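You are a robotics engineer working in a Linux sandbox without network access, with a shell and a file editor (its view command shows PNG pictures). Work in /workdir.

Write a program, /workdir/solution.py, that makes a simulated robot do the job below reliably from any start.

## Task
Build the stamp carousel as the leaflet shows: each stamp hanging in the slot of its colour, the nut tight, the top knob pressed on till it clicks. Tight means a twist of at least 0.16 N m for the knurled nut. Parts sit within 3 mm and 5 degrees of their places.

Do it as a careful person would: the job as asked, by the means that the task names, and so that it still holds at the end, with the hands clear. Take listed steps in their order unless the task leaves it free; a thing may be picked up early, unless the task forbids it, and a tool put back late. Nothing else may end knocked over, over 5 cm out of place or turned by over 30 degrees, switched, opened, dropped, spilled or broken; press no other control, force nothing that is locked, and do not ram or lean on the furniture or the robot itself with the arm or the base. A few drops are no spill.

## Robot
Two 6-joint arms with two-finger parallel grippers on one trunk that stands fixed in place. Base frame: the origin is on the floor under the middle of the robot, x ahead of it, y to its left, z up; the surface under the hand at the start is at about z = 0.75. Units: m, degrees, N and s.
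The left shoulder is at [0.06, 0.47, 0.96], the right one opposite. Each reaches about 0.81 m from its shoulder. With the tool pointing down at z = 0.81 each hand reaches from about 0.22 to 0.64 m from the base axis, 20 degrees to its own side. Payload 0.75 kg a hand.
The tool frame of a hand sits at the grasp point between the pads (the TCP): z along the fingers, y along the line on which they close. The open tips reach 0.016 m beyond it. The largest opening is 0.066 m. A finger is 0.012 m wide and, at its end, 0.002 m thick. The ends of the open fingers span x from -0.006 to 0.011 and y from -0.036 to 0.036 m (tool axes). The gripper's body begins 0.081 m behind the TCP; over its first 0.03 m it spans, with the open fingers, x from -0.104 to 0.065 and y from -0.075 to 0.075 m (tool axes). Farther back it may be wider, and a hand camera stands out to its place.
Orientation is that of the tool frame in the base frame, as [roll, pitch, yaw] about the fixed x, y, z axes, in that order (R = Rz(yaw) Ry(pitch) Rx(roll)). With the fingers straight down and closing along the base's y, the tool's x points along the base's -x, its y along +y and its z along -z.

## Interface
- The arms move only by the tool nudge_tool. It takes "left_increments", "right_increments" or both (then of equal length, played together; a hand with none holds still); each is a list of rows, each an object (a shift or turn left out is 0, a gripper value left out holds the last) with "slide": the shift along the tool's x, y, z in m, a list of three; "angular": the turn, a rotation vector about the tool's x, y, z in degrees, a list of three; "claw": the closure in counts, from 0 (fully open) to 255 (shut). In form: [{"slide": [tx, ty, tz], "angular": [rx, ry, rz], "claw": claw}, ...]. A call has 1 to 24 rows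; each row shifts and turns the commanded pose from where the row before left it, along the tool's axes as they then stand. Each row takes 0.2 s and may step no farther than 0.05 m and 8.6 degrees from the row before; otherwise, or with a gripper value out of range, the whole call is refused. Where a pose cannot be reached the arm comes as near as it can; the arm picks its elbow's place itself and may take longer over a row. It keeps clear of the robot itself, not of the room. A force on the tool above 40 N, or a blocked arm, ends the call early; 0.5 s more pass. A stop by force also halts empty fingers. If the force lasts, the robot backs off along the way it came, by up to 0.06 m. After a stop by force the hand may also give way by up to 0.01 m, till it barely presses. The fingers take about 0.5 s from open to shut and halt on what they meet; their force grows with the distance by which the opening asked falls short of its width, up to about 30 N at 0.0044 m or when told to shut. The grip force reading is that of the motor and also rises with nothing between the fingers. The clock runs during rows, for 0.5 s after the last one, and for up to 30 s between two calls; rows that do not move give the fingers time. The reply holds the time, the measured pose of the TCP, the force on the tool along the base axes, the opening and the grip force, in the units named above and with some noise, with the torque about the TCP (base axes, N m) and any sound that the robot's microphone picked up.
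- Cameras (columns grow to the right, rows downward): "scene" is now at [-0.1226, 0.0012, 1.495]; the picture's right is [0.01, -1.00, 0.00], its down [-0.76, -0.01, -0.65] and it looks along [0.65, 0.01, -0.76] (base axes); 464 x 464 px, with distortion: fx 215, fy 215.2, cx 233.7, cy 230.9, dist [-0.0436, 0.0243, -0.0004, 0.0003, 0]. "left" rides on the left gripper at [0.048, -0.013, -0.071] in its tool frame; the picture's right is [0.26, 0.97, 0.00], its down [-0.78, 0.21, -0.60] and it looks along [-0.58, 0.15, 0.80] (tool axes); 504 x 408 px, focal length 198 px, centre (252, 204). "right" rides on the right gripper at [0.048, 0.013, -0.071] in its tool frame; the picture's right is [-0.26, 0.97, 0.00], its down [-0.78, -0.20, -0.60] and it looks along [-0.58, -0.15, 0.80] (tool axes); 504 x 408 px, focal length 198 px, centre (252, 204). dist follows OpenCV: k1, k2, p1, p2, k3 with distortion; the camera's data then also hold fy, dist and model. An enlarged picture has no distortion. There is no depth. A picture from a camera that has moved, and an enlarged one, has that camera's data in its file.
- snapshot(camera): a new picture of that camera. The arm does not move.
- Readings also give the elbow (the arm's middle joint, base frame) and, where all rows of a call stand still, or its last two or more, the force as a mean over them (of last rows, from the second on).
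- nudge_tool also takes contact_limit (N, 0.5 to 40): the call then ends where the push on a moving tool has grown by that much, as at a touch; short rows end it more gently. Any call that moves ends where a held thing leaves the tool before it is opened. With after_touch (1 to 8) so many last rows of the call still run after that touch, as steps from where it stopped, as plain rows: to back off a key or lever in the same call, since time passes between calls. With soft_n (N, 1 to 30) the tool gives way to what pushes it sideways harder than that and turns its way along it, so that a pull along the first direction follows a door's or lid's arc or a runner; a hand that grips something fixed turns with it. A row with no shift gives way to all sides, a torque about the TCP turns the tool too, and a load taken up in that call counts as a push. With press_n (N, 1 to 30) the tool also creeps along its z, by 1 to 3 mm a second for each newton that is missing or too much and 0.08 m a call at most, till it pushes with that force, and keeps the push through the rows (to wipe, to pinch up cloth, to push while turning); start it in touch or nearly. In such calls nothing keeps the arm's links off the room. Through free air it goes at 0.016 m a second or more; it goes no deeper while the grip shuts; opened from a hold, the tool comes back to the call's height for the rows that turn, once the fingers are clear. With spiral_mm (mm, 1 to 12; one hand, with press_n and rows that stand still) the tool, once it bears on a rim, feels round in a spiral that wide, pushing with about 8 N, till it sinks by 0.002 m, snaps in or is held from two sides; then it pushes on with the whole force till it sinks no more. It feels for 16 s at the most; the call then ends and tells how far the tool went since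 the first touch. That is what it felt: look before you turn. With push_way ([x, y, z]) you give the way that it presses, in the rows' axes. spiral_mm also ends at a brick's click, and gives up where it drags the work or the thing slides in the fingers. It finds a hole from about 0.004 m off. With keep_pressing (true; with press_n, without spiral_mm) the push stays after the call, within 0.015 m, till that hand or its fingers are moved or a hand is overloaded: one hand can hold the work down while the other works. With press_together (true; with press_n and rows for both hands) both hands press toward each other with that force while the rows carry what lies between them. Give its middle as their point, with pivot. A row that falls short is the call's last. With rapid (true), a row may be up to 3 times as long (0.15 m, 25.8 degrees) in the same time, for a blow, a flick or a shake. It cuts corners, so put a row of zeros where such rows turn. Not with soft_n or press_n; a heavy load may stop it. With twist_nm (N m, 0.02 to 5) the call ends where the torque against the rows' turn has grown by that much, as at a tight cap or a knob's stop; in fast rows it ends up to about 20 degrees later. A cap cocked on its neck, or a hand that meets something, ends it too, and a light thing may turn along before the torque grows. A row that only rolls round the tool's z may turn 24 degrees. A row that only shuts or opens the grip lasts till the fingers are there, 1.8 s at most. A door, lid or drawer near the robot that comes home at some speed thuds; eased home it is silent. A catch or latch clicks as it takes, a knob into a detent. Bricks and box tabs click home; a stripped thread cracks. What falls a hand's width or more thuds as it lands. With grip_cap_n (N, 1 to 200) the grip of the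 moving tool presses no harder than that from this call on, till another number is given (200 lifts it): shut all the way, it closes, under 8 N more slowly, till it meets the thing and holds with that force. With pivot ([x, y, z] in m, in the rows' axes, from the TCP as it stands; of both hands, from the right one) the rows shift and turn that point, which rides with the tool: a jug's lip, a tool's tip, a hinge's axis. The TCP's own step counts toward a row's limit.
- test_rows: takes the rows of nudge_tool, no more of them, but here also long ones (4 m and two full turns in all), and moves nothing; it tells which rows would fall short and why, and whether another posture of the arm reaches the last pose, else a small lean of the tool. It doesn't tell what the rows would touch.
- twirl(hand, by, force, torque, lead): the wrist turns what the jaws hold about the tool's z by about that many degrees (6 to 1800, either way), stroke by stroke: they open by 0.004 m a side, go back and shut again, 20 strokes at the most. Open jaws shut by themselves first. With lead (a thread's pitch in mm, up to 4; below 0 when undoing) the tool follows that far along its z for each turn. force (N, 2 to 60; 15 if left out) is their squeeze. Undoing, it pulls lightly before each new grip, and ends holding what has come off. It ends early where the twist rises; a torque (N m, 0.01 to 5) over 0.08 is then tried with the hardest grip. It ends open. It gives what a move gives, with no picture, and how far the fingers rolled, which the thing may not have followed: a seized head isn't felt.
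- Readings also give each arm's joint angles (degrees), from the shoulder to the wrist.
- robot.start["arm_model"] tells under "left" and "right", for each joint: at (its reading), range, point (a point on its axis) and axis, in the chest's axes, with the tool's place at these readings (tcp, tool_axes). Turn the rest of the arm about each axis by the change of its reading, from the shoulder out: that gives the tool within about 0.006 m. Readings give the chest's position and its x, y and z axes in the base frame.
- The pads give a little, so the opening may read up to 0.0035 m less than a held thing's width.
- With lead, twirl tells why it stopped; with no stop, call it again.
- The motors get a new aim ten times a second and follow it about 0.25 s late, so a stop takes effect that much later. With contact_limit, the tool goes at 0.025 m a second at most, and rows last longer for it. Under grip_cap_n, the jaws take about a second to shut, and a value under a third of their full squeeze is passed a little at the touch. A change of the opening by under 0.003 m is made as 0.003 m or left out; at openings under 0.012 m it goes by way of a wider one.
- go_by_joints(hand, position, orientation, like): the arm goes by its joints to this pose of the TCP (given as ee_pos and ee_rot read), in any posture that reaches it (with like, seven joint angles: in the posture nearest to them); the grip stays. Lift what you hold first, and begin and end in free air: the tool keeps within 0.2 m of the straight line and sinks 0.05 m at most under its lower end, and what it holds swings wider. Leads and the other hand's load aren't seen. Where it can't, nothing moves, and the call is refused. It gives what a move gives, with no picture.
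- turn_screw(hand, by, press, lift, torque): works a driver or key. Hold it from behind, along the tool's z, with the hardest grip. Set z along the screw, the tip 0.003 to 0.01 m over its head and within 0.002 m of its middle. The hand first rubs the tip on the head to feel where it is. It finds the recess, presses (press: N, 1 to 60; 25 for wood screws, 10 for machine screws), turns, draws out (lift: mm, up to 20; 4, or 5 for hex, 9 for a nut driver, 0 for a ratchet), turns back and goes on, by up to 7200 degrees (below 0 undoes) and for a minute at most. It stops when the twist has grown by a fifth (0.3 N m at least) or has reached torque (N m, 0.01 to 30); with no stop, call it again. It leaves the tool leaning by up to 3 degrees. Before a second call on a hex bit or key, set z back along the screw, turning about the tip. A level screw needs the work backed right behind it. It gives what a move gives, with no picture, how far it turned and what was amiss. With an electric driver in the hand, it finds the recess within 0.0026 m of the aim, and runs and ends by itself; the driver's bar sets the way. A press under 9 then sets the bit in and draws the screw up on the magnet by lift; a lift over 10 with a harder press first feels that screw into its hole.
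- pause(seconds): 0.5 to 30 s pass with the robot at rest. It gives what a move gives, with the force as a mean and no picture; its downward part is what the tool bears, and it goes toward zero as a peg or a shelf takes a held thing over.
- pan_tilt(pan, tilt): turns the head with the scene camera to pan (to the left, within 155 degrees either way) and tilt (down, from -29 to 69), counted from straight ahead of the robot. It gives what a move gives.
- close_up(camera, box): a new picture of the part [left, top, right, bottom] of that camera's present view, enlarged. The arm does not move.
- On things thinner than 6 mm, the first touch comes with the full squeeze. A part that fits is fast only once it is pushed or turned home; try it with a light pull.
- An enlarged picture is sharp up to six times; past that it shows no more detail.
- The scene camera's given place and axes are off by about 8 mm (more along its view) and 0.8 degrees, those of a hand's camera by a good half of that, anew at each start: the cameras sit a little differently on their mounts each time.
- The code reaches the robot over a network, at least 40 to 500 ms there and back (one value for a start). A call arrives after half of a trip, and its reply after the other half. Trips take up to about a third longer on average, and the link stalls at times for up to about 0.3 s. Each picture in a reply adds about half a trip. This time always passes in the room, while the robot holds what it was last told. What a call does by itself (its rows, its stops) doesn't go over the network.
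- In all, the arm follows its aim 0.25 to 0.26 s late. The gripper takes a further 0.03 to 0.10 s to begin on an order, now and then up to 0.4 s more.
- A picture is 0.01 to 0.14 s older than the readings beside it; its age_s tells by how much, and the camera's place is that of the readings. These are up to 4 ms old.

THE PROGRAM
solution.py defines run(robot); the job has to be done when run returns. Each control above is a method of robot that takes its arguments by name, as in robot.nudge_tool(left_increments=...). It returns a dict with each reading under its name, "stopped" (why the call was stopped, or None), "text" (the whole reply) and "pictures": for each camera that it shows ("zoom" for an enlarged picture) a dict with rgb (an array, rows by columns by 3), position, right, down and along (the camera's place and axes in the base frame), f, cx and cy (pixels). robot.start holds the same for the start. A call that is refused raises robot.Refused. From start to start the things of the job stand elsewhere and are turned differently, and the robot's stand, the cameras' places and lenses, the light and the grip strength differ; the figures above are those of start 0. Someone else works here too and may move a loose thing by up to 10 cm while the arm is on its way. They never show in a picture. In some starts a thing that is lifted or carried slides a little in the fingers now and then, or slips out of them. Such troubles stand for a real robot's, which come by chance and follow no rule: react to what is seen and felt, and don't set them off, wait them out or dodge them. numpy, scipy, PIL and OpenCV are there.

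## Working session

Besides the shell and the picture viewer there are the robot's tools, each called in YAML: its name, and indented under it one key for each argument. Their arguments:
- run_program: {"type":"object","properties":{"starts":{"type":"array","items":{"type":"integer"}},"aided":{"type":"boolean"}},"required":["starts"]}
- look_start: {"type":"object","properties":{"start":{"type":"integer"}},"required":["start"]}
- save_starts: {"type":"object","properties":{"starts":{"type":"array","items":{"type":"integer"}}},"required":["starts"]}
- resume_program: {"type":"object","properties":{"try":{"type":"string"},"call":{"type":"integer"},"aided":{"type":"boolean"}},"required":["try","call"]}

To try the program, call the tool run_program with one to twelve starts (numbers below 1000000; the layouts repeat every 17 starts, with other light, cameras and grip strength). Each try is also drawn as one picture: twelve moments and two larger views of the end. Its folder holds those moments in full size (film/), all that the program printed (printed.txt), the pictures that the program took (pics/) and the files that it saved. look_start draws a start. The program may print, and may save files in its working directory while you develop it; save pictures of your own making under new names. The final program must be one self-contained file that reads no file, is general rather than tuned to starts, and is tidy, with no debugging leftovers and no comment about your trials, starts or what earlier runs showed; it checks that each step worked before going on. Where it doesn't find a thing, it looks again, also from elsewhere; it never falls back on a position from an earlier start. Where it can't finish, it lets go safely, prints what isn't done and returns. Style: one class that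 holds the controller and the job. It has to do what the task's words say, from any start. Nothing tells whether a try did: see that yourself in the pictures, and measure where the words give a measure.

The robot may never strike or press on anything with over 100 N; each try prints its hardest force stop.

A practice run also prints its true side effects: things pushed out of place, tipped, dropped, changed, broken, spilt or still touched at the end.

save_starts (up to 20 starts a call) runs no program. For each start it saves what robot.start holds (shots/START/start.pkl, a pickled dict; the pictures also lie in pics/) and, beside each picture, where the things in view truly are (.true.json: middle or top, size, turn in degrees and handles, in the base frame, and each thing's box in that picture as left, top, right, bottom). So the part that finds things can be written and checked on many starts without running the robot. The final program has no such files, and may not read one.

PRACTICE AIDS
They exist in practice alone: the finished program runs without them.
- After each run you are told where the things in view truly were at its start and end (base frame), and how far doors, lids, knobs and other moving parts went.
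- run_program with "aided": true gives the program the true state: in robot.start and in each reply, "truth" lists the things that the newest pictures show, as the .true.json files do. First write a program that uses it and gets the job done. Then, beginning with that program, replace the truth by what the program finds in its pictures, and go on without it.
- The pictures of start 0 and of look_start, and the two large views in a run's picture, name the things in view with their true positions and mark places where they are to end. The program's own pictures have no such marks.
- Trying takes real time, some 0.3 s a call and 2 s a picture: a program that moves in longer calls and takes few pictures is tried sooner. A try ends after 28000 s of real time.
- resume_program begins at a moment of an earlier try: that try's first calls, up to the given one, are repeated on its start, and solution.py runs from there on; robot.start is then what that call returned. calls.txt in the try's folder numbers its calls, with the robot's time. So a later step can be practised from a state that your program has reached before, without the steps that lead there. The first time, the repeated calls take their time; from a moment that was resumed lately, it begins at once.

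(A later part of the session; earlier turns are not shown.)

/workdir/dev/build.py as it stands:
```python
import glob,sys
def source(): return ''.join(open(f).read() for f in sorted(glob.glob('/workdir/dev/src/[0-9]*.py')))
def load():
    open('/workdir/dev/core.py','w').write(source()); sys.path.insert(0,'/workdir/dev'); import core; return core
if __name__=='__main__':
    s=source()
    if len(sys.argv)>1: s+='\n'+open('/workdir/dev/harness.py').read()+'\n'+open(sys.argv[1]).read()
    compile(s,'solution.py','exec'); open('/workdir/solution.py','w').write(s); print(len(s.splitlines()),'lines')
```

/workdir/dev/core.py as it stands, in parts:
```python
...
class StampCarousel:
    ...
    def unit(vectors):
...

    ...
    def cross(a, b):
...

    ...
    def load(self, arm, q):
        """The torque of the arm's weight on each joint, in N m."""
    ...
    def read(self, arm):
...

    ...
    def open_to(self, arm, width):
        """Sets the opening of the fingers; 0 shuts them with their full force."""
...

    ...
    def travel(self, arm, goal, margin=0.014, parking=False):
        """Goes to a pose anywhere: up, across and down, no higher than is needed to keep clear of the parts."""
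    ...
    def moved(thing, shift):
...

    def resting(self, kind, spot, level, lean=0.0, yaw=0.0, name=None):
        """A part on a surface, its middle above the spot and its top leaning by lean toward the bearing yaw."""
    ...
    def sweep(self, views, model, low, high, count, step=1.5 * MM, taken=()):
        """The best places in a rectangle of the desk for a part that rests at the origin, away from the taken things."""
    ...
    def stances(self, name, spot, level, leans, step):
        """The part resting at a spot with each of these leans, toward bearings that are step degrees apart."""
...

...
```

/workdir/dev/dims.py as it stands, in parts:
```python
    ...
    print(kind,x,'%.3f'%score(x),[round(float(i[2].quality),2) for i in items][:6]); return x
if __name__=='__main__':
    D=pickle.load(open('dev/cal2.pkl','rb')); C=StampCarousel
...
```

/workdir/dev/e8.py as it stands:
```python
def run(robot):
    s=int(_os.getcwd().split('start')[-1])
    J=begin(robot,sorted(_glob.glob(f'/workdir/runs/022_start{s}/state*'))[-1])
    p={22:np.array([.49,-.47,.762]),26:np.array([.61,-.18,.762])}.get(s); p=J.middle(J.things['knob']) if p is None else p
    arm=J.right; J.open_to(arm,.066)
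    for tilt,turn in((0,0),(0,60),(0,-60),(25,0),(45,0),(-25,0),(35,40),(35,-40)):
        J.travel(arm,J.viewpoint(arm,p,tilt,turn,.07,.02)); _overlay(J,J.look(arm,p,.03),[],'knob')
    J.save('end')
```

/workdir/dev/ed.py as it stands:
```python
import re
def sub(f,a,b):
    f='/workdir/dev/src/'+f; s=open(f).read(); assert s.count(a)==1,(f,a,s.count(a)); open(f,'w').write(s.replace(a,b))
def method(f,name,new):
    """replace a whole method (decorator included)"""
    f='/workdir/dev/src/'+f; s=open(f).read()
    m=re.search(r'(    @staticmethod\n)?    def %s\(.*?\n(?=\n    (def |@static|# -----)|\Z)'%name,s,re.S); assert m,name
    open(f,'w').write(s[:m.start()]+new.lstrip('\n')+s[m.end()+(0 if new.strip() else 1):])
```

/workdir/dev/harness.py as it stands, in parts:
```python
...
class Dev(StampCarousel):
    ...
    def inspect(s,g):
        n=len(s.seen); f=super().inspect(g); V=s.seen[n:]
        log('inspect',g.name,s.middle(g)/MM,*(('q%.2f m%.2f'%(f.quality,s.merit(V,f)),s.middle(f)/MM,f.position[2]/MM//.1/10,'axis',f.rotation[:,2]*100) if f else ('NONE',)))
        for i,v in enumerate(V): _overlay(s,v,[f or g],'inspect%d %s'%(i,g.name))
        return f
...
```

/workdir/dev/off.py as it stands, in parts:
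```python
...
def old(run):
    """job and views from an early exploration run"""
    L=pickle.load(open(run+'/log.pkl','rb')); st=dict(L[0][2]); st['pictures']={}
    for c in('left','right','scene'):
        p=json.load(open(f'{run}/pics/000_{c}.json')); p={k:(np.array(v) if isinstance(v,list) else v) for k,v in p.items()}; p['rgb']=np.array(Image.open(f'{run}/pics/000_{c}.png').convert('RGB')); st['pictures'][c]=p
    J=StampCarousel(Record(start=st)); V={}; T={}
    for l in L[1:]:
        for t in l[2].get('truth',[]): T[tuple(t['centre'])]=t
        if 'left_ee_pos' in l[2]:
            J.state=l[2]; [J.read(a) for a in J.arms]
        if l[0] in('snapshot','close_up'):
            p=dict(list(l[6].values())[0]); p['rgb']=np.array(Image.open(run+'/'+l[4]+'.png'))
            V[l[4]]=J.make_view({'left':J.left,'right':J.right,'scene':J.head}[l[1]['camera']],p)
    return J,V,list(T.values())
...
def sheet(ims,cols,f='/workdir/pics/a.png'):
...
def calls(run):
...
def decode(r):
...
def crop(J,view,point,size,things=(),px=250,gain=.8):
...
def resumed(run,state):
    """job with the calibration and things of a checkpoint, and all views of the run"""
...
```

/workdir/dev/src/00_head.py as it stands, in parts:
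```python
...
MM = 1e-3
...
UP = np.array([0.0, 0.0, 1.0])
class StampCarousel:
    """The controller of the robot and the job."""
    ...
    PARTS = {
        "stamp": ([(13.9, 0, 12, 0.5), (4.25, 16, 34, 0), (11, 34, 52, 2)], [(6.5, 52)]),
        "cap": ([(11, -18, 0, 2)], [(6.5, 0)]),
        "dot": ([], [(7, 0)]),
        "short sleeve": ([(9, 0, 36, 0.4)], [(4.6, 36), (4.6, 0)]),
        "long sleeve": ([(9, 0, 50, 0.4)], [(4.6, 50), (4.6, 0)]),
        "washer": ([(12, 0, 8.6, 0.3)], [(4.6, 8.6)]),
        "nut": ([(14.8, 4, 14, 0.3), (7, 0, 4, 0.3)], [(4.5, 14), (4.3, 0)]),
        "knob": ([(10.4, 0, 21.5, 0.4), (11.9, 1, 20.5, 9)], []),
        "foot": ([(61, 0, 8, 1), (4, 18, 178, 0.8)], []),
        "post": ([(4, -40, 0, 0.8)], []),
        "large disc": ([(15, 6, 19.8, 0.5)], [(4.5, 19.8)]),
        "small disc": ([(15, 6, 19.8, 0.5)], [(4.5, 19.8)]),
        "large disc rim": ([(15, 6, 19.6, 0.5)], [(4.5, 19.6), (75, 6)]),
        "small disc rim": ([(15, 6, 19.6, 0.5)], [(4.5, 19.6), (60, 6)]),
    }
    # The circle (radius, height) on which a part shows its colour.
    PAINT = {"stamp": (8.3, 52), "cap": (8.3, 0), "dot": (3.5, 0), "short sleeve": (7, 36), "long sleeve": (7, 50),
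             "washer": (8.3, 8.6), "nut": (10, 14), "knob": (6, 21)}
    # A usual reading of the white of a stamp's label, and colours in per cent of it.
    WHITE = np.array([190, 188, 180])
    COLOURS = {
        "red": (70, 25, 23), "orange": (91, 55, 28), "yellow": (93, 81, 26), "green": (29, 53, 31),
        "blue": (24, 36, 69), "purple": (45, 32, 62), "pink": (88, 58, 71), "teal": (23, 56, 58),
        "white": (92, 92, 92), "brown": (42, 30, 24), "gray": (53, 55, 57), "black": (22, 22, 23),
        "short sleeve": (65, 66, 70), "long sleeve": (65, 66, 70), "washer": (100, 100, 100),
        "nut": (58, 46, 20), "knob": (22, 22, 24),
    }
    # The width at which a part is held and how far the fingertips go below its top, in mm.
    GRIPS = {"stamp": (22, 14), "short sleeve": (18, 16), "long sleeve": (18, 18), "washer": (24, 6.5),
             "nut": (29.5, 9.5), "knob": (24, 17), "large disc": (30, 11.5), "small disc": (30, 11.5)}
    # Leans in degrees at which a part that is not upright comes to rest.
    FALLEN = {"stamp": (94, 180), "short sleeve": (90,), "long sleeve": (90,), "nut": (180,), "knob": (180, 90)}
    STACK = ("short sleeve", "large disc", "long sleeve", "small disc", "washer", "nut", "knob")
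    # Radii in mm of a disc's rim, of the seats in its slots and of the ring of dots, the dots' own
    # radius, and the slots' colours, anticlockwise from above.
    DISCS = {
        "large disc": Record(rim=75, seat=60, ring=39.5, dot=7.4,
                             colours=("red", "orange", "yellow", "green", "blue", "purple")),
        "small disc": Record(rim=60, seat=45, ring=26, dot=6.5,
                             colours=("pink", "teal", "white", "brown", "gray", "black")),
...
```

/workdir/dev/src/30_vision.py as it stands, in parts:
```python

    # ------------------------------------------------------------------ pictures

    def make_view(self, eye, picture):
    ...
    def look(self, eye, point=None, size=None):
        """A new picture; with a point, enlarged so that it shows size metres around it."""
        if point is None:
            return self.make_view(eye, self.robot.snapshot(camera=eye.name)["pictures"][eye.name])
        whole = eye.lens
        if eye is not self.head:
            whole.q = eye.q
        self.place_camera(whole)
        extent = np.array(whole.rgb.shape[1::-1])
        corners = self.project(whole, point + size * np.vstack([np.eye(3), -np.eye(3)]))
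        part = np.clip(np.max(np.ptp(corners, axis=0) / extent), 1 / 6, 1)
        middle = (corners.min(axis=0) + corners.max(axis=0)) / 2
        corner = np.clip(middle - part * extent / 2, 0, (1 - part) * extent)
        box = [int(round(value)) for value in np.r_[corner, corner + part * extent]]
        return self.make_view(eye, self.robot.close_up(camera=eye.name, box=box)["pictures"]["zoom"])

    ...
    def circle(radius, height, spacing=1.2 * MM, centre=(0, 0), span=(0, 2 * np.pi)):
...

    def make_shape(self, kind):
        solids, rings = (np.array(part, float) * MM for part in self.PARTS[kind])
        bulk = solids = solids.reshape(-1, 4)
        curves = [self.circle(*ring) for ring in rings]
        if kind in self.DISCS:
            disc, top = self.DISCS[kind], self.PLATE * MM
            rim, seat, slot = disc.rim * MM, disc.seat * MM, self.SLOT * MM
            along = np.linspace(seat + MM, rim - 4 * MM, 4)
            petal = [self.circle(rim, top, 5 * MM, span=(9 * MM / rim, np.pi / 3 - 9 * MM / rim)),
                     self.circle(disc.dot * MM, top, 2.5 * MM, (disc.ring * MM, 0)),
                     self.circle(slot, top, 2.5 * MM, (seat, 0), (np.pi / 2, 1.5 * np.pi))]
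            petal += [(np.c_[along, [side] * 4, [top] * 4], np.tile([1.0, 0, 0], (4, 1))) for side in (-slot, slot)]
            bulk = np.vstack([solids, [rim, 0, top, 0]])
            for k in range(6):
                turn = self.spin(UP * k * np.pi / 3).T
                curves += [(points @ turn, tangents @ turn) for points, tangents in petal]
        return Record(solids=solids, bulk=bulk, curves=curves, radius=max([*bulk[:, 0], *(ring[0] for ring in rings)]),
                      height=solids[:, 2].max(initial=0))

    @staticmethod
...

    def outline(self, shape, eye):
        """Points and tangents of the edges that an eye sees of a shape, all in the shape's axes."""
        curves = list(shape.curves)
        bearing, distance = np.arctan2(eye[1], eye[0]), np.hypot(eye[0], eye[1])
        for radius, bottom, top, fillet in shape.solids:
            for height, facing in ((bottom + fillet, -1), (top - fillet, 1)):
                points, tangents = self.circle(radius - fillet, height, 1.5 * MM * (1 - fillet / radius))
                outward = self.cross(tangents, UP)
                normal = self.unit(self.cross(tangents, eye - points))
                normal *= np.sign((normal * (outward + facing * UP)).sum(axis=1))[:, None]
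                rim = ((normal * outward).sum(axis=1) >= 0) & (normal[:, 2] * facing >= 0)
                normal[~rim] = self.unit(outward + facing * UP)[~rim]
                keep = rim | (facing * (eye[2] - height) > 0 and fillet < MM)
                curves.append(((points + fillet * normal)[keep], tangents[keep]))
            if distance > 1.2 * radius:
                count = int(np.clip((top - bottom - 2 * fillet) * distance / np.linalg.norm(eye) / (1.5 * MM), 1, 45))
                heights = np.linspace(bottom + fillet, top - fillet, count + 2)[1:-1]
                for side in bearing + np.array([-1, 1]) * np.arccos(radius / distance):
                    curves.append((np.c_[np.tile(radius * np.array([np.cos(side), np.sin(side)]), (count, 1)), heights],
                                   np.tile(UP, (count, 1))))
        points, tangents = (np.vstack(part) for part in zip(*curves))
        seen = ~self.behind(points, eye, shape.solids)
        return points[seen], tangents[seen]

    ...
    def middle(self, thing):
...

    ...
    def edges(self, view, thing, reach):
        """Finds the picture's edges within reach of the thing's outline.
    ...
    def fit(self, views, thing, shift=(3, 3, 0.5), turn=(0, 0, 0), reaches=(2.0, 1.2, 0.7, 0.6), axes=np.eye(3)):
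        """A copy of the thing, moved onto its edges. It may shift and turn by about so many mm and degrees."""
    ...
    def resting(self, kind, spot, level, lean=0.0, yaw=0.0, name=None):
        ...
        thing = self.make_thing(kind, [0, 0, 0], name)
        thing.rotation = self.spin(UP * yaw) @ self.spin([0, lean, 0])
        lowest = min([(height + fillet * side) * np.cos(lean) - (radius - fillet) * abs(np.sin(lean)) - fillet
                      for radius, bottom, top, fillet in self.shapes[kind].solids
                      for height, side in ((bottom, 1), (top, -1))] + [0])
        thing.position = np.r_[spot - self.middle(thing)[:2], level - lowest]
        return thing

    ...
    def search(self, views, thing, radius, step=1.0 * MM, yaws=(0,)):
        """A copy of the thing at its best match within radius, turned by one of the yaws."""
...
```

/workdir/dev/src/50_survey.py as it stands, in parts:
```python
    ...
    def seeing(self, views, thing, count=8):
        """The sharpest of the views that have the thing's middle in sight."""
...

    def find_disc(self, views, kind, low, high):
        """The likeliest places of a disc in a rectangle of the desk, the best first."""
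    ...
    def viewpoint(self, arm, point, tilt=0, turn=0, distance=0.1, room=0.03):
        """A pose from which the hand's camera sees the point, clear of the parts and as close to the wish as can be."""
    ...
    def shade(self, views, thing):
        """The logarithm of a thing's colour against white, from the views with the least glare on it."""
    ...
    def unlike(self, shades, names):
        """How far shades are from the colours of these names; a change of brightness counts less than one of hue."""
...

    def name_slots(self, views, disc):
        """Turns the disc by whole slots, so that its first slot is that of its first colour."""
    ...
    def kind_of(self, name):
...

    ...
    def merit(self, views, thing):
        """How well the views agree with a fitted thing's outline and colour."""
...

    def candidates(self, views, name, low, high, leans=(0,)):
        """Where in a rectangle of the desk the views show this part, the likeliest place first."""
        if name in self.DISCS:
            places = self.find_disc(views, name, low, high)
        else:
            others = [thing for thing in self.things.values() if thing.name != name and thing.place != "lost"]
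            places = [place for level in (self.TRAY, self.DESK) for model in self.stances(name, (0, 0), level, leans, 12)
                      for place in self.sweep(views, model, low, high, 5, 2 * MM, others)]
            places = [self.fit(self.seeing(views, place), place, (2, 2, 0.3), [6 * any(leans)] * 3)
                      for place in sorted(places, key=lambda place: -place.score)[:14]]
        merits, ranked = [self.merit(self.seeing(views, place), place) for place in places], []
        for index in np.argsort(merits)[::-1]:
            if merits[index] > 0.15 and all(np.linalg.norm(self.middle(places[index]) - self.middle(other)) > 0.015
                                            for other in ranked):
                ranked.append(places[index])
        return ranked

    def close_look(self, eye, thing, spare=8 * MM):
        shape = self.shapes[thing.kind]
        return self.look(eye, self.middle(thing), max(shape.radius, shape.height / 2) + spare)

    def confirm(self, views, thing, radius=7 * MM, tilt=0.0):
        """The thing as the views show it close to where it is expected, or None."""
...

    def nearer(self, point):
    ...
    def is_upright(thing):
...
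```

View /workdir/pics/a.png

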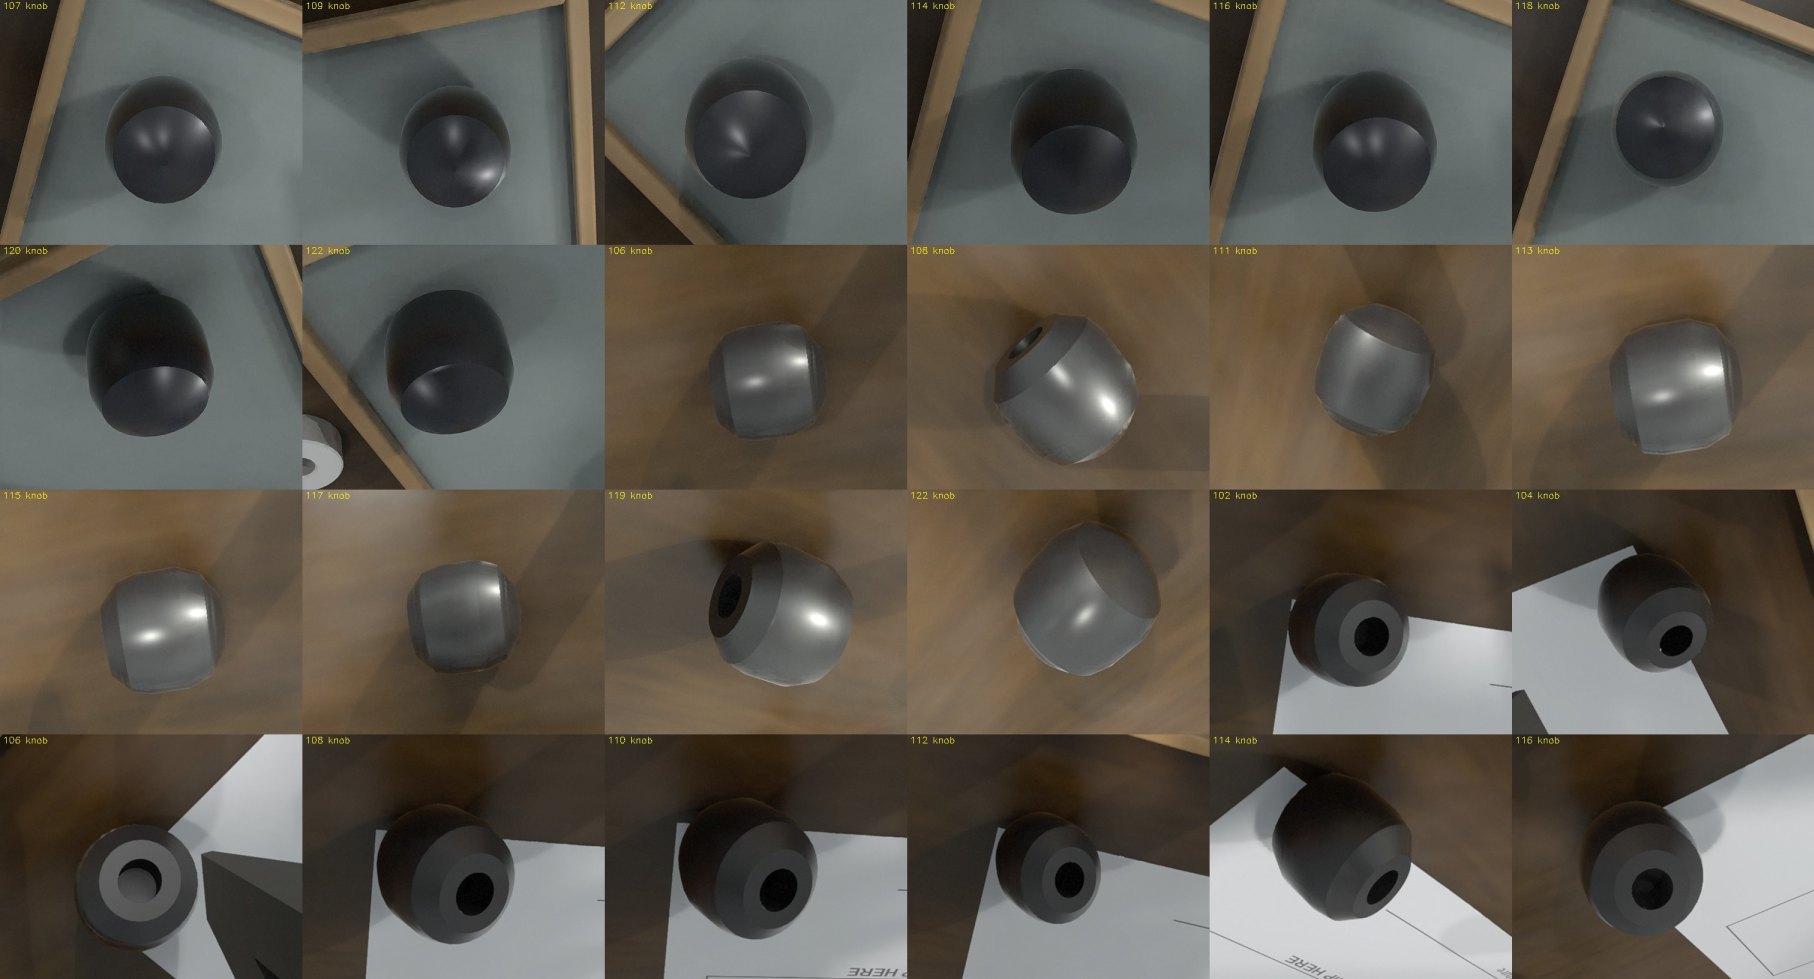

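```bash
cd /workdir; cat > dev/p1.py <<'E'
from ed import *
sub('00_head.py','''        "knob": ([(10.4, 0, 21.5, 0.4), (11.9, 1, 20.5, 9)], []),
''','''        "knob": ([(12.8, 0, 25.5, 4)], []),
''')
sub('00_head.py','''    # The circle (radius, height) on which''','''    # The knob's section from its hole to its top, in mm: radius, height, and whether it makes an edge there.
    SECTION = [(0, 0, 0), (3.8, 0, 1), (7, 0, 1), (10.5, 3, 1), (12.8, 16, 0), (10.5, 22, 1), (5, 24.8, 0), (0, 25.5, 0)]
    # The circle (radius, height) on which''')
sub('30_vision.py','''        return Record(solids=solids, bulk=bulk, curves=curves, radius=max([*bulk[:, 0], *(ring[0] for ring in rings)]),
                      height=solids[:, 2].max(initial=0))
''','''        corners = [(radius - fillet, height, fillet) for radius, bottom, top, fillet in solids
                   for height in (bottom + fillet, top - fillet)]
        section = np.array(self.SECTION) * [MM, MM, 1] if kind == "knob" else None
        return Record(solids=solids, bulk=bulk, curves=curves, section=section, height=solids[:, 2].max(initial=0),
                      corners=np.array(corners).reshape(-1, 3) if section is None else section * [1, 1, 0],
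                      radius=max([*bulk[:, 0], *(ring[0] for ring in rings)]))
''')
sub('30_vision.py','''    def outline(self, shape, eye):
        """Points and tangents of the edges that an eye sees of a shape, all in the shape's axes."""
        curves = list(shape.curves)
''','''    def turned_outline(self, section, eye):
        """Points and tangents of the edges that an eye sees of a convex turned body."""
        curves, sides = [], np.diff(section[:, :2], axis=0)
        for k, (radius, height, sharp) in enumerate(section[1:-1]):
            points, tangents = self.circle(radius, height, 1.5 * MM)
            below, above = (((eye - points) * (self.cross(tangents, UP) * rise - UP * flare)).sum(axis=1) > 0
                            for flare, rise in sides[k:k + 2])
            keep = below | above if sharp else below ^ above
            curves.append((points[keep], tangents[keep]))
        for (radius, height, _), (flare, rise) in zip(section, sides):
            cosine = (radius + flare * (eye[2] - height) / (rise or 1e-9)) / np.hypot(*eye[:2])
            if abs(cosine) < 1:
                count = int(np.hypot(flare, rise) * np.hypot(*eye[:2]) / np.linalg.norm(eye) / (1.5 * MM)) + 1
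                for angle in np.arctan2(eye[1], eye[0]) + np.array([-1, 1]) * np.arccos(cosine):
                    outward = np.array([np.cos(angle), np.sin(angle), 0])
                    side, shares = outward * flare + UP * rise, (np.arange(count)[:, None] + 0.5) / count
                    curves.append((outward * radius + UP * height + shares * side, np.tile(self.unit(side), (count, 1))))
        return tuple(np.vstack(part) for part in zip(*curves))

    def outline(self, shape, eye):
        """Points and tangents of the edges that an eye sees of a shape, all in the shape's axes."""
        if shape.section is not None:
            return self.turned_outline(shape.section, eye)
        curves = list(shape.curves)
''')
sub('30_vision.py','''        lowest = min([(height + fillet * side) * np.cos(lean) - (radius - fillet) * abs(np.sin(lean)) - fillet
                      for radius, bottom, top, fillet in self.shapes[kind].solids
                      for height, side in ((bottom, 1), (top, -1))] + [0])
''','''        lowest = (self.shapes[kind].corners @ [-abs(np.sin(lean)), np.cos(lean), -1]).min()
''')
E
cd dev && python3 p1.py && cd .. && cat > dev/t24.py <<'E'
from off import *
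def res2(run,base):
    L=calls(base); J=StampCarousel(Record(start=decode(L[0][2]))); V=[]
    d=pickle.load(open(sorted(glob.glob(run+'/state*'))[-1],'rb'))
    for a,b in zip(J.arms+[J.head],d['arms']+[d['head']]): a.errors=b.errors
    J.things=d['things']
    for i,(n,kw,r) in enumerate(calls(run)[1:]):
        if 'left_ee_pos' in r: J.state=r; [J.read(a) for a in J.arms]
        if n in('snapshot','close_up') and 'refused' not in r:
            V.append(J.make_view({'left':J.left,'right':J.right,'scene':J.head}[kw['camera']],list(decode(r)['pictures'].values())[0])); V[-1].n=i+1
    return J,V
if __name__=='__main__':
  S=[]
  for run,s,p in(('023',27,None),('024',22,[.49,-.47]),('025',26,[.61,-.18])):
    J,V=res2(f'runs/{run}_start{s}',f'runs/022_start{s}')
    p=J.things['knob'].position[:2] if p is None else np.array(p)
    for v in V: v.things=[]
    tr=[J.search(V[:4],t,.012,1.5*MM) for t in J.stances('knob',p,.755 if s==27 else .75,(0,80,100,160,180),20)]
    tr=sorted(tr,key=lambda t:-t.score)[:8]; tr=[J.fit(V,t,(3,3,3),(8,8,8),(3,2,1.2,.7,.6)) for t in tr]
    t=max(tr,key=lambda t:t.quality); print(s,t.position/MM,np.degrees(np.arccos(t.rotation[2,2])),[round(float(x.quality),2) for x in tr]); S.append([J,V,t])
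  sec=np.array(StampCarousel.SECTION,float)
  def cost(sec,refit=False):
    c=0
    for e in S:
        J,V,t=e; J.shapes['knob'].section=sec*[MM,MM,1]
        t=J.fit(V,t,(3,3,3),(8,8,8),(.8,) if not refit else (1.2,.8,.6))
        if refit: e[2]=t
        for v in V:
            r=J.edges(v,t,.9*MM)
            if r: c+=np.mean(r[2]*np.exp(-(r[1]/(.3*MM))**2))
    return -c
  par=[(1,0),(2,0),(3,0),(3,1),(4,0),(4,1),(5,0),(5,1),(6,0),(6,1),(7,1)]
  for step in(.8,.4,.4,.2,.2,.1):
    best=cost(sec,True); best=cost(sec)
    for i in par:
        for sg in(1,-1):
            while True:
                s2=sec.copy(); s2[i]+=sg*step; c=cost(s2)
                if c<best-1e-3: best,sec=c,s2
                else: break
    print(step,round(best,2),sec[:,:2].round(1).tolist())
  cost(sec,True)
  for J,V,t in S: print(t.position/MM,np.degrees(np.arccos(t.rotation[2,2])),t.quality)
  sheet([crop(J,v,J.middle(t),.02,[t],300,.6) for J,V,t in S for v in V],6)
E
time OMP_NUM_THREADS=1 python3 dev/t24.py
```

```text
27 [ 382.89 -252.99  755.95] 2.67773776925966 [0.81, 0.58, 0.53, 0.58, 0.56, 0.56, 0.56, 0.56]
22 [ 488.55 -479.4   765.54] 96.97543728752967 [0.48, 0.6, 0.49, 0.49, 0.56, 0.46, 0.43, 0.45]
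26 [ 618.01 -173.32  765.46] 98.02315688162746 [0.49, 0.48, 0.5, 0.48, 0.56, 0.54, 0.48, 0.44]
0.8 -11.36 [[0.0, 0.0], [4.6, 0.0], [5.4, 0.0], [12.1, 3.8], [12.8, 15.2], [10.5, 22.0], [5.0, 26.4], [0.0, 26.3]]
0.4 -12.92 [[0.0, 0.0], [4.6, 0.0], [7.0, 0.0], [12.1, 3.8], [12.8, 15.6], [10.9, 22.0], [5.0, 25.6], [0.0, 26.3]]
0.4 -14.25 [[0.0, 0.0], [4.2, 0.0], [7.8, 0.0], [12.1, 3.8], [13.2, 14.4], [10.9, 22.0], [5.8, 25.6], [0.0, 26.3]]
0.2 -14.51 [[0.0, 0.0], [4.2, 0.0], [8.0, 0.0], [11.9, 3.8], [13.2, 14.4], [10.9, 22.0], [5.8, 25.6], [0.0, 26.3]]
0.2 -14.54 [[0.0, 0.0], [4.2, 0.0], [8.0, 0.0], [11.9, 3.8], [13.2, 14.6], [10.9, 22.0], [5.6, 25.6], [0.0, 26.3]]
0.1 -14.66 [[0.0, 0.0], [4.3, 0.0], [8.0, 0.0], [11.9, 3.9], [13.1, 14.6], [10.9, 22.0], [5.6, 25.6], [0.0, 26.3]]
[ 382.39 -253.33  755.61] 0.09951955829746262 0.8281275
[ 489.6  -478.89  763.28] 90.2756584388051 0.7262367
[ 618.48 -172.99  763.94] 96.49485146205477 0.5034021
real	0m19.160s
user	0m18.950s
sys	0m0.152s
```

View /workdir/pics/a.png

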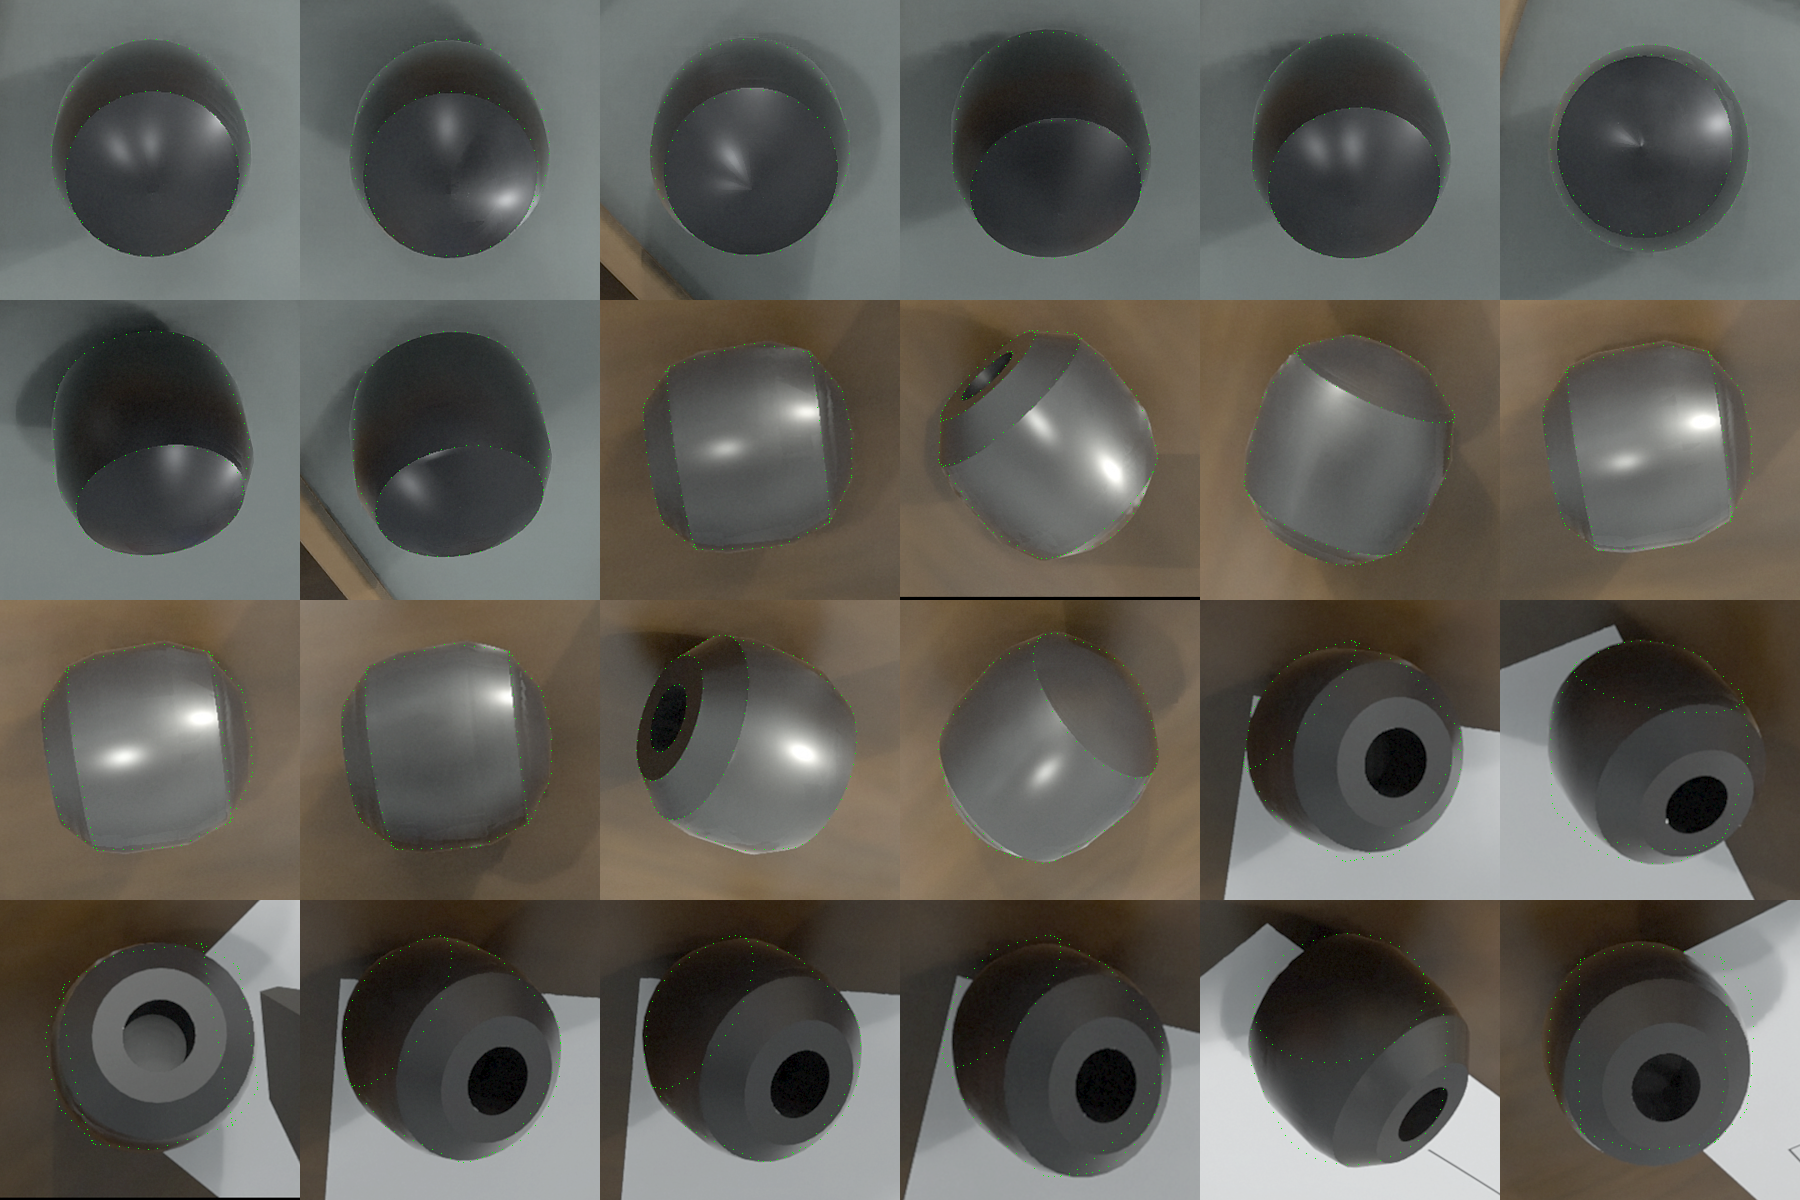

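```bash
cd /workdir; ls -d runs/014* runs/015* runs/016*; ls runs/015_start20 runs/016_start33 | head -30; python3 - <<'E'
import sys,pickle,glob; sys.path.insert(0,'dev')
for f in sorted(glob.glob('runs/*/cal.pkl')):
    try: d=pickle.load(open(f,'rb')); print(f,len(d),list(d[1])[:4])
    except Exception as e: print(f,e)
E
nproc
```

```text
runs/014_start0
runs/015_start18
runs/015_start20
runs/015_start22
runs/015_start23
runs/015_start24
runs/015_start26
runs/015_start28
runs/015_start29
runs/016_start33
runs/016_start34
runs/015_start20:
cal.pkl
calls.pkl
calls.txt
film
film.png
pics
printed.txt
solution.py

runs/016_start33:
calls.pkl
calls.txt
dbg
film
film.png
log.txt
pics
printed.txt
solution.py
state_0078.pkl
state_0127.pkl
state_0152.pkl
runs/015_start18/cal.pkl 3 [0, 1, 2, 3]
runs/015_start20/cal.pkl 3 [0, 1, 2, 3]
runs/015_start22/cal.pkl 3 [0, 1, 2, 3]
runs/015_start23/cal.pkl 3 [0, 1, 2, 3]
runs/015_start24/cal.pkl 3 [0, 1, 2, 3]
runs/015_start26/cal.pkl 3 [0, 1, 2, 3]
runs/015_start28/cal.pkl 3 [0, 1, 2, 3]
runs/015_start29/cal.pkl 3 [0, 1, 2, 3]
runs/022_start21/cal.pkl 2 ['large disc', 'small disc', 'foot', 'purple']
runs/022_start22/cal.pkl 2 ['large disc', 'small disc', 'foot', 'orange']
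runs/022_start25/cal.pkl 2 ['large disc', 'small disc', 'foot', 'teal']
runs/022_start26/cal.pkl 2 ['large disc', 'small disc', 'foot', 'purple']
runs/022_start27/cal.pkl 2 ['large disc', 'small disc', 'foot', 'purple']
runs/022_start29/cal.pkl 2 ['large disc', 'small disc', 'foot', 'green']
2
```

```bash
cd /workdir; cat > dev/p2.py <<'E'
from ed import *
sub('00_head.py','''[(0, 0, 0), (3.8, 0, 1), (7, 0, 1), (10.5, 3, 1), (12.8, 16, 0), (10.5, 22, 1), (5, 24.8, 0), (0, 25.5, 0)]''','''[(0, 0, 0), (4.3, 0, 1), (8, 0, 1), (12, 4, 1), (13, 15, 0), (11, 22, 1), (5.8, 25.4, 0), (0, 26, 0)]''')
sub('00_head.py','''[(12.8, 0, 25.5, 4)]''','''[(13, 0, 26, 4)]''')
sub('00_head.py','''"knob": (6, 21)}''','''"knob": (8, 23)}''')
sub('00_head.py','''"knob": (24, 17)''','''"knob": (26, 19)''')
sub('00_head.py','''"knob": (180, 90)}''','''"knob": (90, 150)}''')
method('50_survey.py','inspect','''
    def recognise(self, views, guess):
        """The part as it stands, leans or lies near the guess."""
        def best_of(trials, count):
            trials = sorted(trials, key=lambda trial: -trial.score)[:count]
            return max((self.fit(views, trial, (3, 3, 3), (8, 8, 8), (3, 2, 1.2, 0.7, 0.6)) for trial in trials),
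                       key=lambda trial: trial.quality + 0.04 * self.is_upright(trial))

        level, leans = (self.DESK + self.TRAY) / 2, (0, *self.FALLEN.get(guess.kind, ()))
        stances = [guess] + self.stances(guess.name, self.middle(guess)[:2], level, leans, 30)
        found = best_of([self.search(views, stance, 0.012, 1.5 * MM) for stance in stances], 5)
        if found.quality < 0.72:
            middle = self.middle(found)
            stances = [self.moved(stance, middle - self.middle(stance))
                       for stance in self.stances(guess.name, middle[:2], level, range(0, 181, 15), 15)]
            found = best_of([self.search(views, stance, 1.5 * MM, 1.5 * MM) for stance in stances], 6)
        if self.is_upright(found):
            found.rotation = np.eye(3)
            found = self.fit(views, found, (2, 2, 2))
        return found

    def inspect(self, guess):
        """Looks at a place from two sides. Returns the part as it is there, or None."""
        arm, views = self.nearer(guess.position), []
        self.open_to(arm, self.OPENING)
        for turn, tilt in ((40, 0), (-20, 15)):
            self.travel(arm, self.viewpoint(arm, self.middle(guess), tilt, turn, 0.09))
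            views.append(self.close_look(arm, guess, 0.016))
        found = self.confirm(views, guess, tilt=3) if guess.kind in self.DISCS else self.recognise(views, guess)
        if found is None or self.merit(views, found) < 0.45:
            return None
        if guess.kind in self.DISCS:
            self.name_slots(views, found)
        found.place = "desk"
        return found
''')
E
cd dev && python3 p2.py && cd .. && cat > dev/t25.py <<'E'
from t24 import *
for run,s,p in(('023',27,None),('024',22,[.49,-.47]),('025',26,[.61,-.18])):
    J,V=res2(f'runs/{run}_start{s}',f'runs/022_start{s}')
    p=J.things['knob'].position[:2] if p is None else np.array(p)
    for v in V: v.things=[]
    for W in([V[1],V[3]],[V[2],V[0]],[V[1],V[7]]):
        t0=time.time(); t=J.recognise(W,J.resting('knob',p,.75)); print(s,J.middle(t)/MM,np.degrees(np.arccos(t.rotation[2,2])),t.quality,J.merit(W,t),time.time()-t0)
for s in(21,22,25,26,27,29):
    J,V,T=resumed(f'runs/022_start{s}',78); V=[v for v in V if v.n<=78]
    for v in V: v.things=[t for t in J.things.values()]
    stamps=np.array([t.position[:2] for t in J.things.values() if t.kind=='stamp'])
    W=[v for v in V if v.eye is J.head]+[v for v in V if v.eye is J.right][::4]
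    for leans in((0,),(90,150)):
        t0=time.time(); c=J.candidates(W,'knob',stamps.min(0)-[.12,.24],stamps.max(0)+.1,leans); print(s,leans,'%.1fs'%(time.time()-t0),[(J.middle(x)[:2].round(3).tolist(),round(float(J.merit(J.seeing(W,x),x)),2)) for x in c[:4]])
E
time OMP_NUM_THREADS=1 python3 dev/t25.py
```

```text
27 [ 382.62 -253.03  767.86] 0.0 0.77378935 0.6450201145383199 0.15393972396850586
27 [ 382.23 -253.3   768.85] 0.0 0.90528804 0.8055311792775637 0.15121030807495117
27 [ 382.55 -253.26  768.65] 0.0 0.76642096 0.6714011369313034 0.14427947998046875
22 [ 490.44 -467.23  763.98] 28.330244597658385 0.58937097 0.45380093815641304 0.704364538192749
22 [ 490.73 -465.76  763.53] 89.75128322637049 0.7360201 0.6059246780849981 0.13679814338684082
22 [ 490.68 -466.63  763.77] 27.073050611662467 0.577627 0.45375068307936095 0.6951112747192383
26 [ 610.68 -184.98  763.61] 146.5840947051241 0.7786349 0.6276625364887515 0.1381080150604248
26 [ 611.89 -183.98  763.13] 146.7528017956475 0.81840223 0.7783992247469099 0.1348419189453125
26 [ 611.22 -184.27  763.48] 145.95934962740168 0.7989796 0.6774015111010355 0.13806509971618652
21 (0,) 2.2s [([0.369, -0.323], 0.78)]
21 (90, 150) 108.7s [([0.371, -0.324], 0.58)]
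22 (0,) 2.5s [([0.367, -0.274], 0.26), ([0.35, -0.35], 0.26), ([0.282, -0.212], 0.22)]
22 (90, 150) 107.5s [([0.283, -0.214], 0.28)]Traceback (most recent call last):
  File "/workdir/dev/t25.py", line 9, in <module>
    J,V,T=resumed(f'runs/022_start{s}',78); V=[v for v in V if v.n<=78]
          ~~~~~~~^^^^^^^^^^^^^^^^^^^^^^^^^
  File "/workdir/dev/off.py", line 70, in resumed
    J,V,T=replay(run); d=pickle.load(open(f'{run}/state_{state:04d}.pkl','rb'))
                                     ~~~~^^^^^^^^^^^^^^^^^^^^^^^^^^^^^^^^^^^^^
FileNotFoundError: [Errno 2] No such file or directory: 'runs/022_start25/state_0078.pkl'

real	3m45.083s
user	3m43.677s
sys	0m0.131s
```

```bash
cd /workdir; cat > dev/p3.py <<'E'
from ed import *
method('50_survey.py','candidates','''
    def candidates(self, views, name, low, high, leans=(0,)):
        """Where in a rectangle of the desk the views show this part, the likeliest place first."""
        if name in self.DISCS:
            places = self.find_disc(views, name, low, high)
        else:
            others = [thing for thing in self.things.values() if thing.name != name and thing.place != "lost"]
            levels = [(self.DESK + self.TRAY) / 2] if any(leans) else [self.DESK, self.TRAY]
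            step = 15 if self.shapes[self.kind_of(name)].height > 0.03 else 60
            places = [place for level in levels for model in self.stances(name, (0, 0), level, leans, step)
                      for place in self.sweep(views, model, low, high, 16, 2 * MM, others)]
            places.sort(key=lambda place: self.mismatch(self.seeing(views, place, 3), place) - place.score)
            places = [self.fit(self.seeing(views, place), place, (2, 2, 0.3 + 2 * any(leans)), [6 * any(leans)] * 3)
                      for place in places[:16]]
        merits = [place.quality - self.mismatch(self.seeing(views, place), place) for place in places]
        ranked = []
        for index in np.argsort(merits)[::-1]:
            middle = self.middle(places[index])
            if merits[index] > 0.15 and all(np.linalg.norm(middle - self.middle(other)) > 0.015 for other in ranked):
                ranked.append(places[index])
        return ranked
''')
method('50_survey.py','merit','''
    def mismatch(self, views, thing):
        """What a wrong colour takes off the quality of a thing's fit."""
        return 0.3 * self.unlike(self.shade(views, thing), [thing.name])[0] if thing.name in self.COLOURS else 0
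''')
sub('50_survey.py','self.merit(views, found) < 0.45','found.quality - self.mismatch(views, found) < 0.45')
sub('50_survey.py','''1.5 * MM) for stance in stances], 5)''','''1.5 * MM) for stance in stances], 16)''')
sub('50_survey.py','''self.search(views, stance, 1.5 * MM, 1.5 * MM) for stance in stances], 6)''','''self.search(views, stance, 1.6 * MM, 0.8 * MM) for stance in stances], 12)''')
E
cd dev && python3 p3.py && cd .. && sed -i 's/s.merit(V,f)/f.quality-s.mismatch(V,f)/' dev/harness.py && cat > dev/t25.py <<'E'
from t24 import *
for run,s,p in(('024',22,[.49,-.47]),('025',26,[.61,-.18])):
    J,V=res2(f'runs/{run}_start{s}',f'runs/022_start{s}')
    p=J.things['knob'].position[:2] if p is None else np.array(p)
    for v in V: v.things=[]
    for W in([V[1],V[3]],[V[2],V[0]],[V[1],V[7]]):
        t0=time.time(); t=J.recognise(W,J.resting('knob',p,.75)); print(s,J.middle(t)/MM,np.degrees(np.arccos(t.rotation[2,2])),t.quality,J.mismatch(W,t),time.time()-t0)
for s in(22,26,29):
    J,V,T=resumed(f'runs/022_start{s}',int(sorted(glob.glob(f'runs/022_start{s}/state*'))[-1][-8:-4])); V=[v for v in V if v.n<=79]; J.things.pop('knob')
    for v in V: v.things=[t for t in J.things.values()]
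    stamps=np.array([t.position[:2] for t in J.things.values() if t.kind=='stamp'])
    W=[v for v in V if v.eye is J.head]+[v for v in V if v.eye is J.right][::4]
    for leans in((0,),(90,150)):
        t0=time.time(); c=J.candidates(W,'knob',stamps.min(0)-[.12,.24],stamps.max(0)+.1,leans); print(s,leans,'%.1fs'%(time.time()-t0),[(J.middle(x)[:2].round(3).tolist(),round(float(x.quality),2),round(float(J.mismatch(J.seeing(W,x),x)),2)) for x in c[:4]])
E
time OMP_NUM_THREADS=1 python3 dev/t25.py
```

```text
22 [ 490.67 -465.98  763.77] 89.92386285401653 0.69399637 0.17764483547216556 1.0814270973205566
22 [ 490.73 -465.76  763.53] 89.75128322637049 0.7360201 0.13009541011080267 0.36514902114868164
22 [ 490.98 -465.81  763.04] 90.19909580293272 0.68277365 0.13111685274527582 1.0652785301208496
26 [ 610.68 -184.98  763.61] 146.5840947051241 0.7786349 0.150972369326373 0.35305261611938477
26 [ 611.89 -183.98  763.13] 146.7528017956475 0.81840223 0.04000300599268355 0.36440348625183105
26 [ 611.22 -184.27  763.48] 145.95934962740168 0.7989796 0.12157806930133871 0.3730483055114746
22 (0,) 2.9s [([0.486, -0.459], 0.41, 0.02), ([0.367, -0.274], 0.39, 0.12)]
22 (90, 150) 11.7s [([0.49, -0.466], 0.43, 0.02), ([0.224, -0.018], 0.44, 0.09), ([0.364, -0.276], 0.28, 0.04)]
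26 (0,) 3.0s [([0.609, -0.184], 0.49, 0.04)]
26 (90, 150) 12.5s [([0.609, -0.185], 0.6, 0.08), ([0.66, -0.496], 0.45, 0.1), ([0.258, -0.148], 0.35, 0.05), ([0.249, 0.037], 0.4, 0.11)]
29 (0,) 3.0s [([0.559, -0.308], 0.57, 0.01), ([0.603, 0.076], 0.35, 0.11), ([0.58, -0.174], 0.39, 0.18), ([0.626, -0.07], 0.21, 0.05)]
29 (90, 150) 13.3s [([0.557, -0.307], 0.51, 0.05), ([0.295, -0.084], 0.41, 0.1), ([0.29, -0.249], 0.36, 0.05), ([0.569, -0.319], 0.29, 0.01)]
real	0m51.884s
user	0m51.543s
sys	0m0.180s
```

```bash
cd /workdir; grep -a "step" runs/021_start33/log.txt | awk '{printf "%s:%s ",$3,$7}'; echo; grep -a -E "turn|NUT|down|nut " runs/021_start33/log.txt | cut -c1-150 | head -30; cat runs/021_start33/printed.txt | tail -3
```

```text
65:-0.07 55:-0.09 45:-0.07 35:-0.10 25:-0.08 15:-0.04 5:-0.10 -5:-0.03 -15:-0.06 -25:-0.05 -35:-0.07 -45:-0.07 -55:-0.06 -65:-0.06 -75:-0.06 65:-0.09 55:-0.08 45:-0.06 35:-0.11 25:-0.07 15:-0.08 5:-0.07 -5:-0.10 -15:-0.04 -25:-0.08 -35:-0.09 -45:-0.09 -55:-0.08 -65:-0.11 -75:-0.07 65:-0.12 55:-0.09 45:-0.16 35:-0.27 25:-0.33 15:-0.41 5:-0.31 
330 hold left nut q0.63 w28.3 [ 1.1  0.1 19.6] d [ 1.   0.1 -1.7] [-0.   0.4  0. ]
339 down [ -0.6  -0.5 -16.5] lean [0.1 0.8] roll -50.0 w 28.3 F [ 16.4 -16.2   2.8] T -0.07 
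340 hold left nut q0.68 w28.3 [ 1.2  0.1 19.4] d [ 0.1 -0.  -0.2] [-0.1  0.3 -0. ]
340 nut [ -0.5  -0.3 -17. ]
343 NUT [ -0.2   0.4 -16.2] 0.68701726
345 turn [ -0.1   0.7 -17.6] lean [0.4 0.5] roll -74.8 w 28.1 F [ 16.  -15.6   2.1] T -0.06 
349 turn [ -0.5  -0.2 -18.2] lean [0.5 0.4] roll -74.7 w 28.1 F [ 16.2 -17.6   2.2] T -0.06 
353 turn [ -0.1   0.2 -18.7] lean [0.8 0.3] roll -74.8 w 28.1 F [ 12.4 -13.1  -0.5] T -0.09 
356 NUT [  0.1   0.6 -18.1] 0.7212098
358 turn [ -0.2   0.8 -18.6] lean [0.6 0.2] roll -74.7 w 28.1 F [ 12.5 -12.8   0.4] T -0.08 
362 turn [ -0.    0.2 -19.5] lean [0.5 0.6] roll -74.8 w 28.1 F [ 13.5 -14.4   0. ] T -0.11 
366 turn [ -0.1   0.  -20.3] lean [0.6 0.4] roll -74.8 w 28.1 F [ 15.9 -17.    0.9] T -0.07 
369 NUT [  0.2   0.6 -19.7] 0.71231973
371 turn [ -0.1  -0.  -20.4] lean [0.6 0.5] roll -74.6 w 28.1 F [ 15.3 -16.3   2.2] T -0.09 
375 turn [  0.1   0.3 -21. ] lean [0.5 0.4] roll -74.7 w 28.1 F [ 17.3 -18.2   0. ] T -0.09 
379 turn [  0.    0.4 -22.3] lean [0.6 0.5] roll -74.7 w 28.1 F [ 13.1 -13.5   1.1] T -0.10 
382 NUT [  0.3   0.6 -21.5] 0.6766404
384 turn [  0.1   0.  -22.3] lean [0.5 0.4] roll -74.6 w 28.1 F [ 16.1 -16.5   2. ] T -0.06 
387 NUT [  0.3   0.5 -21.7] 0.7222358
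389 turn [ -1.4  -0.4 -23.4] lean [0.7 0.4] roll -74.6 w 28.1 F [  9.2 -10.2  -0.7] T -0.02 
392 NUT [ -0.4   0.6 -22.6] 0.705741
394 turn [ -1.9  -0.7 -23.7] lean [0.7 0.3] roll -74.6 w 28.1 F [ 12.5 -15.4  -0.2] T -0.00 
397 NUT [ -0.8   0.8 -23. ] 0.7152244
416 NUT [ -1.4   1.3 -23.6] 0.70868516
435 NUT [ -1.2   1.3 -23.9] 0.6761681
```

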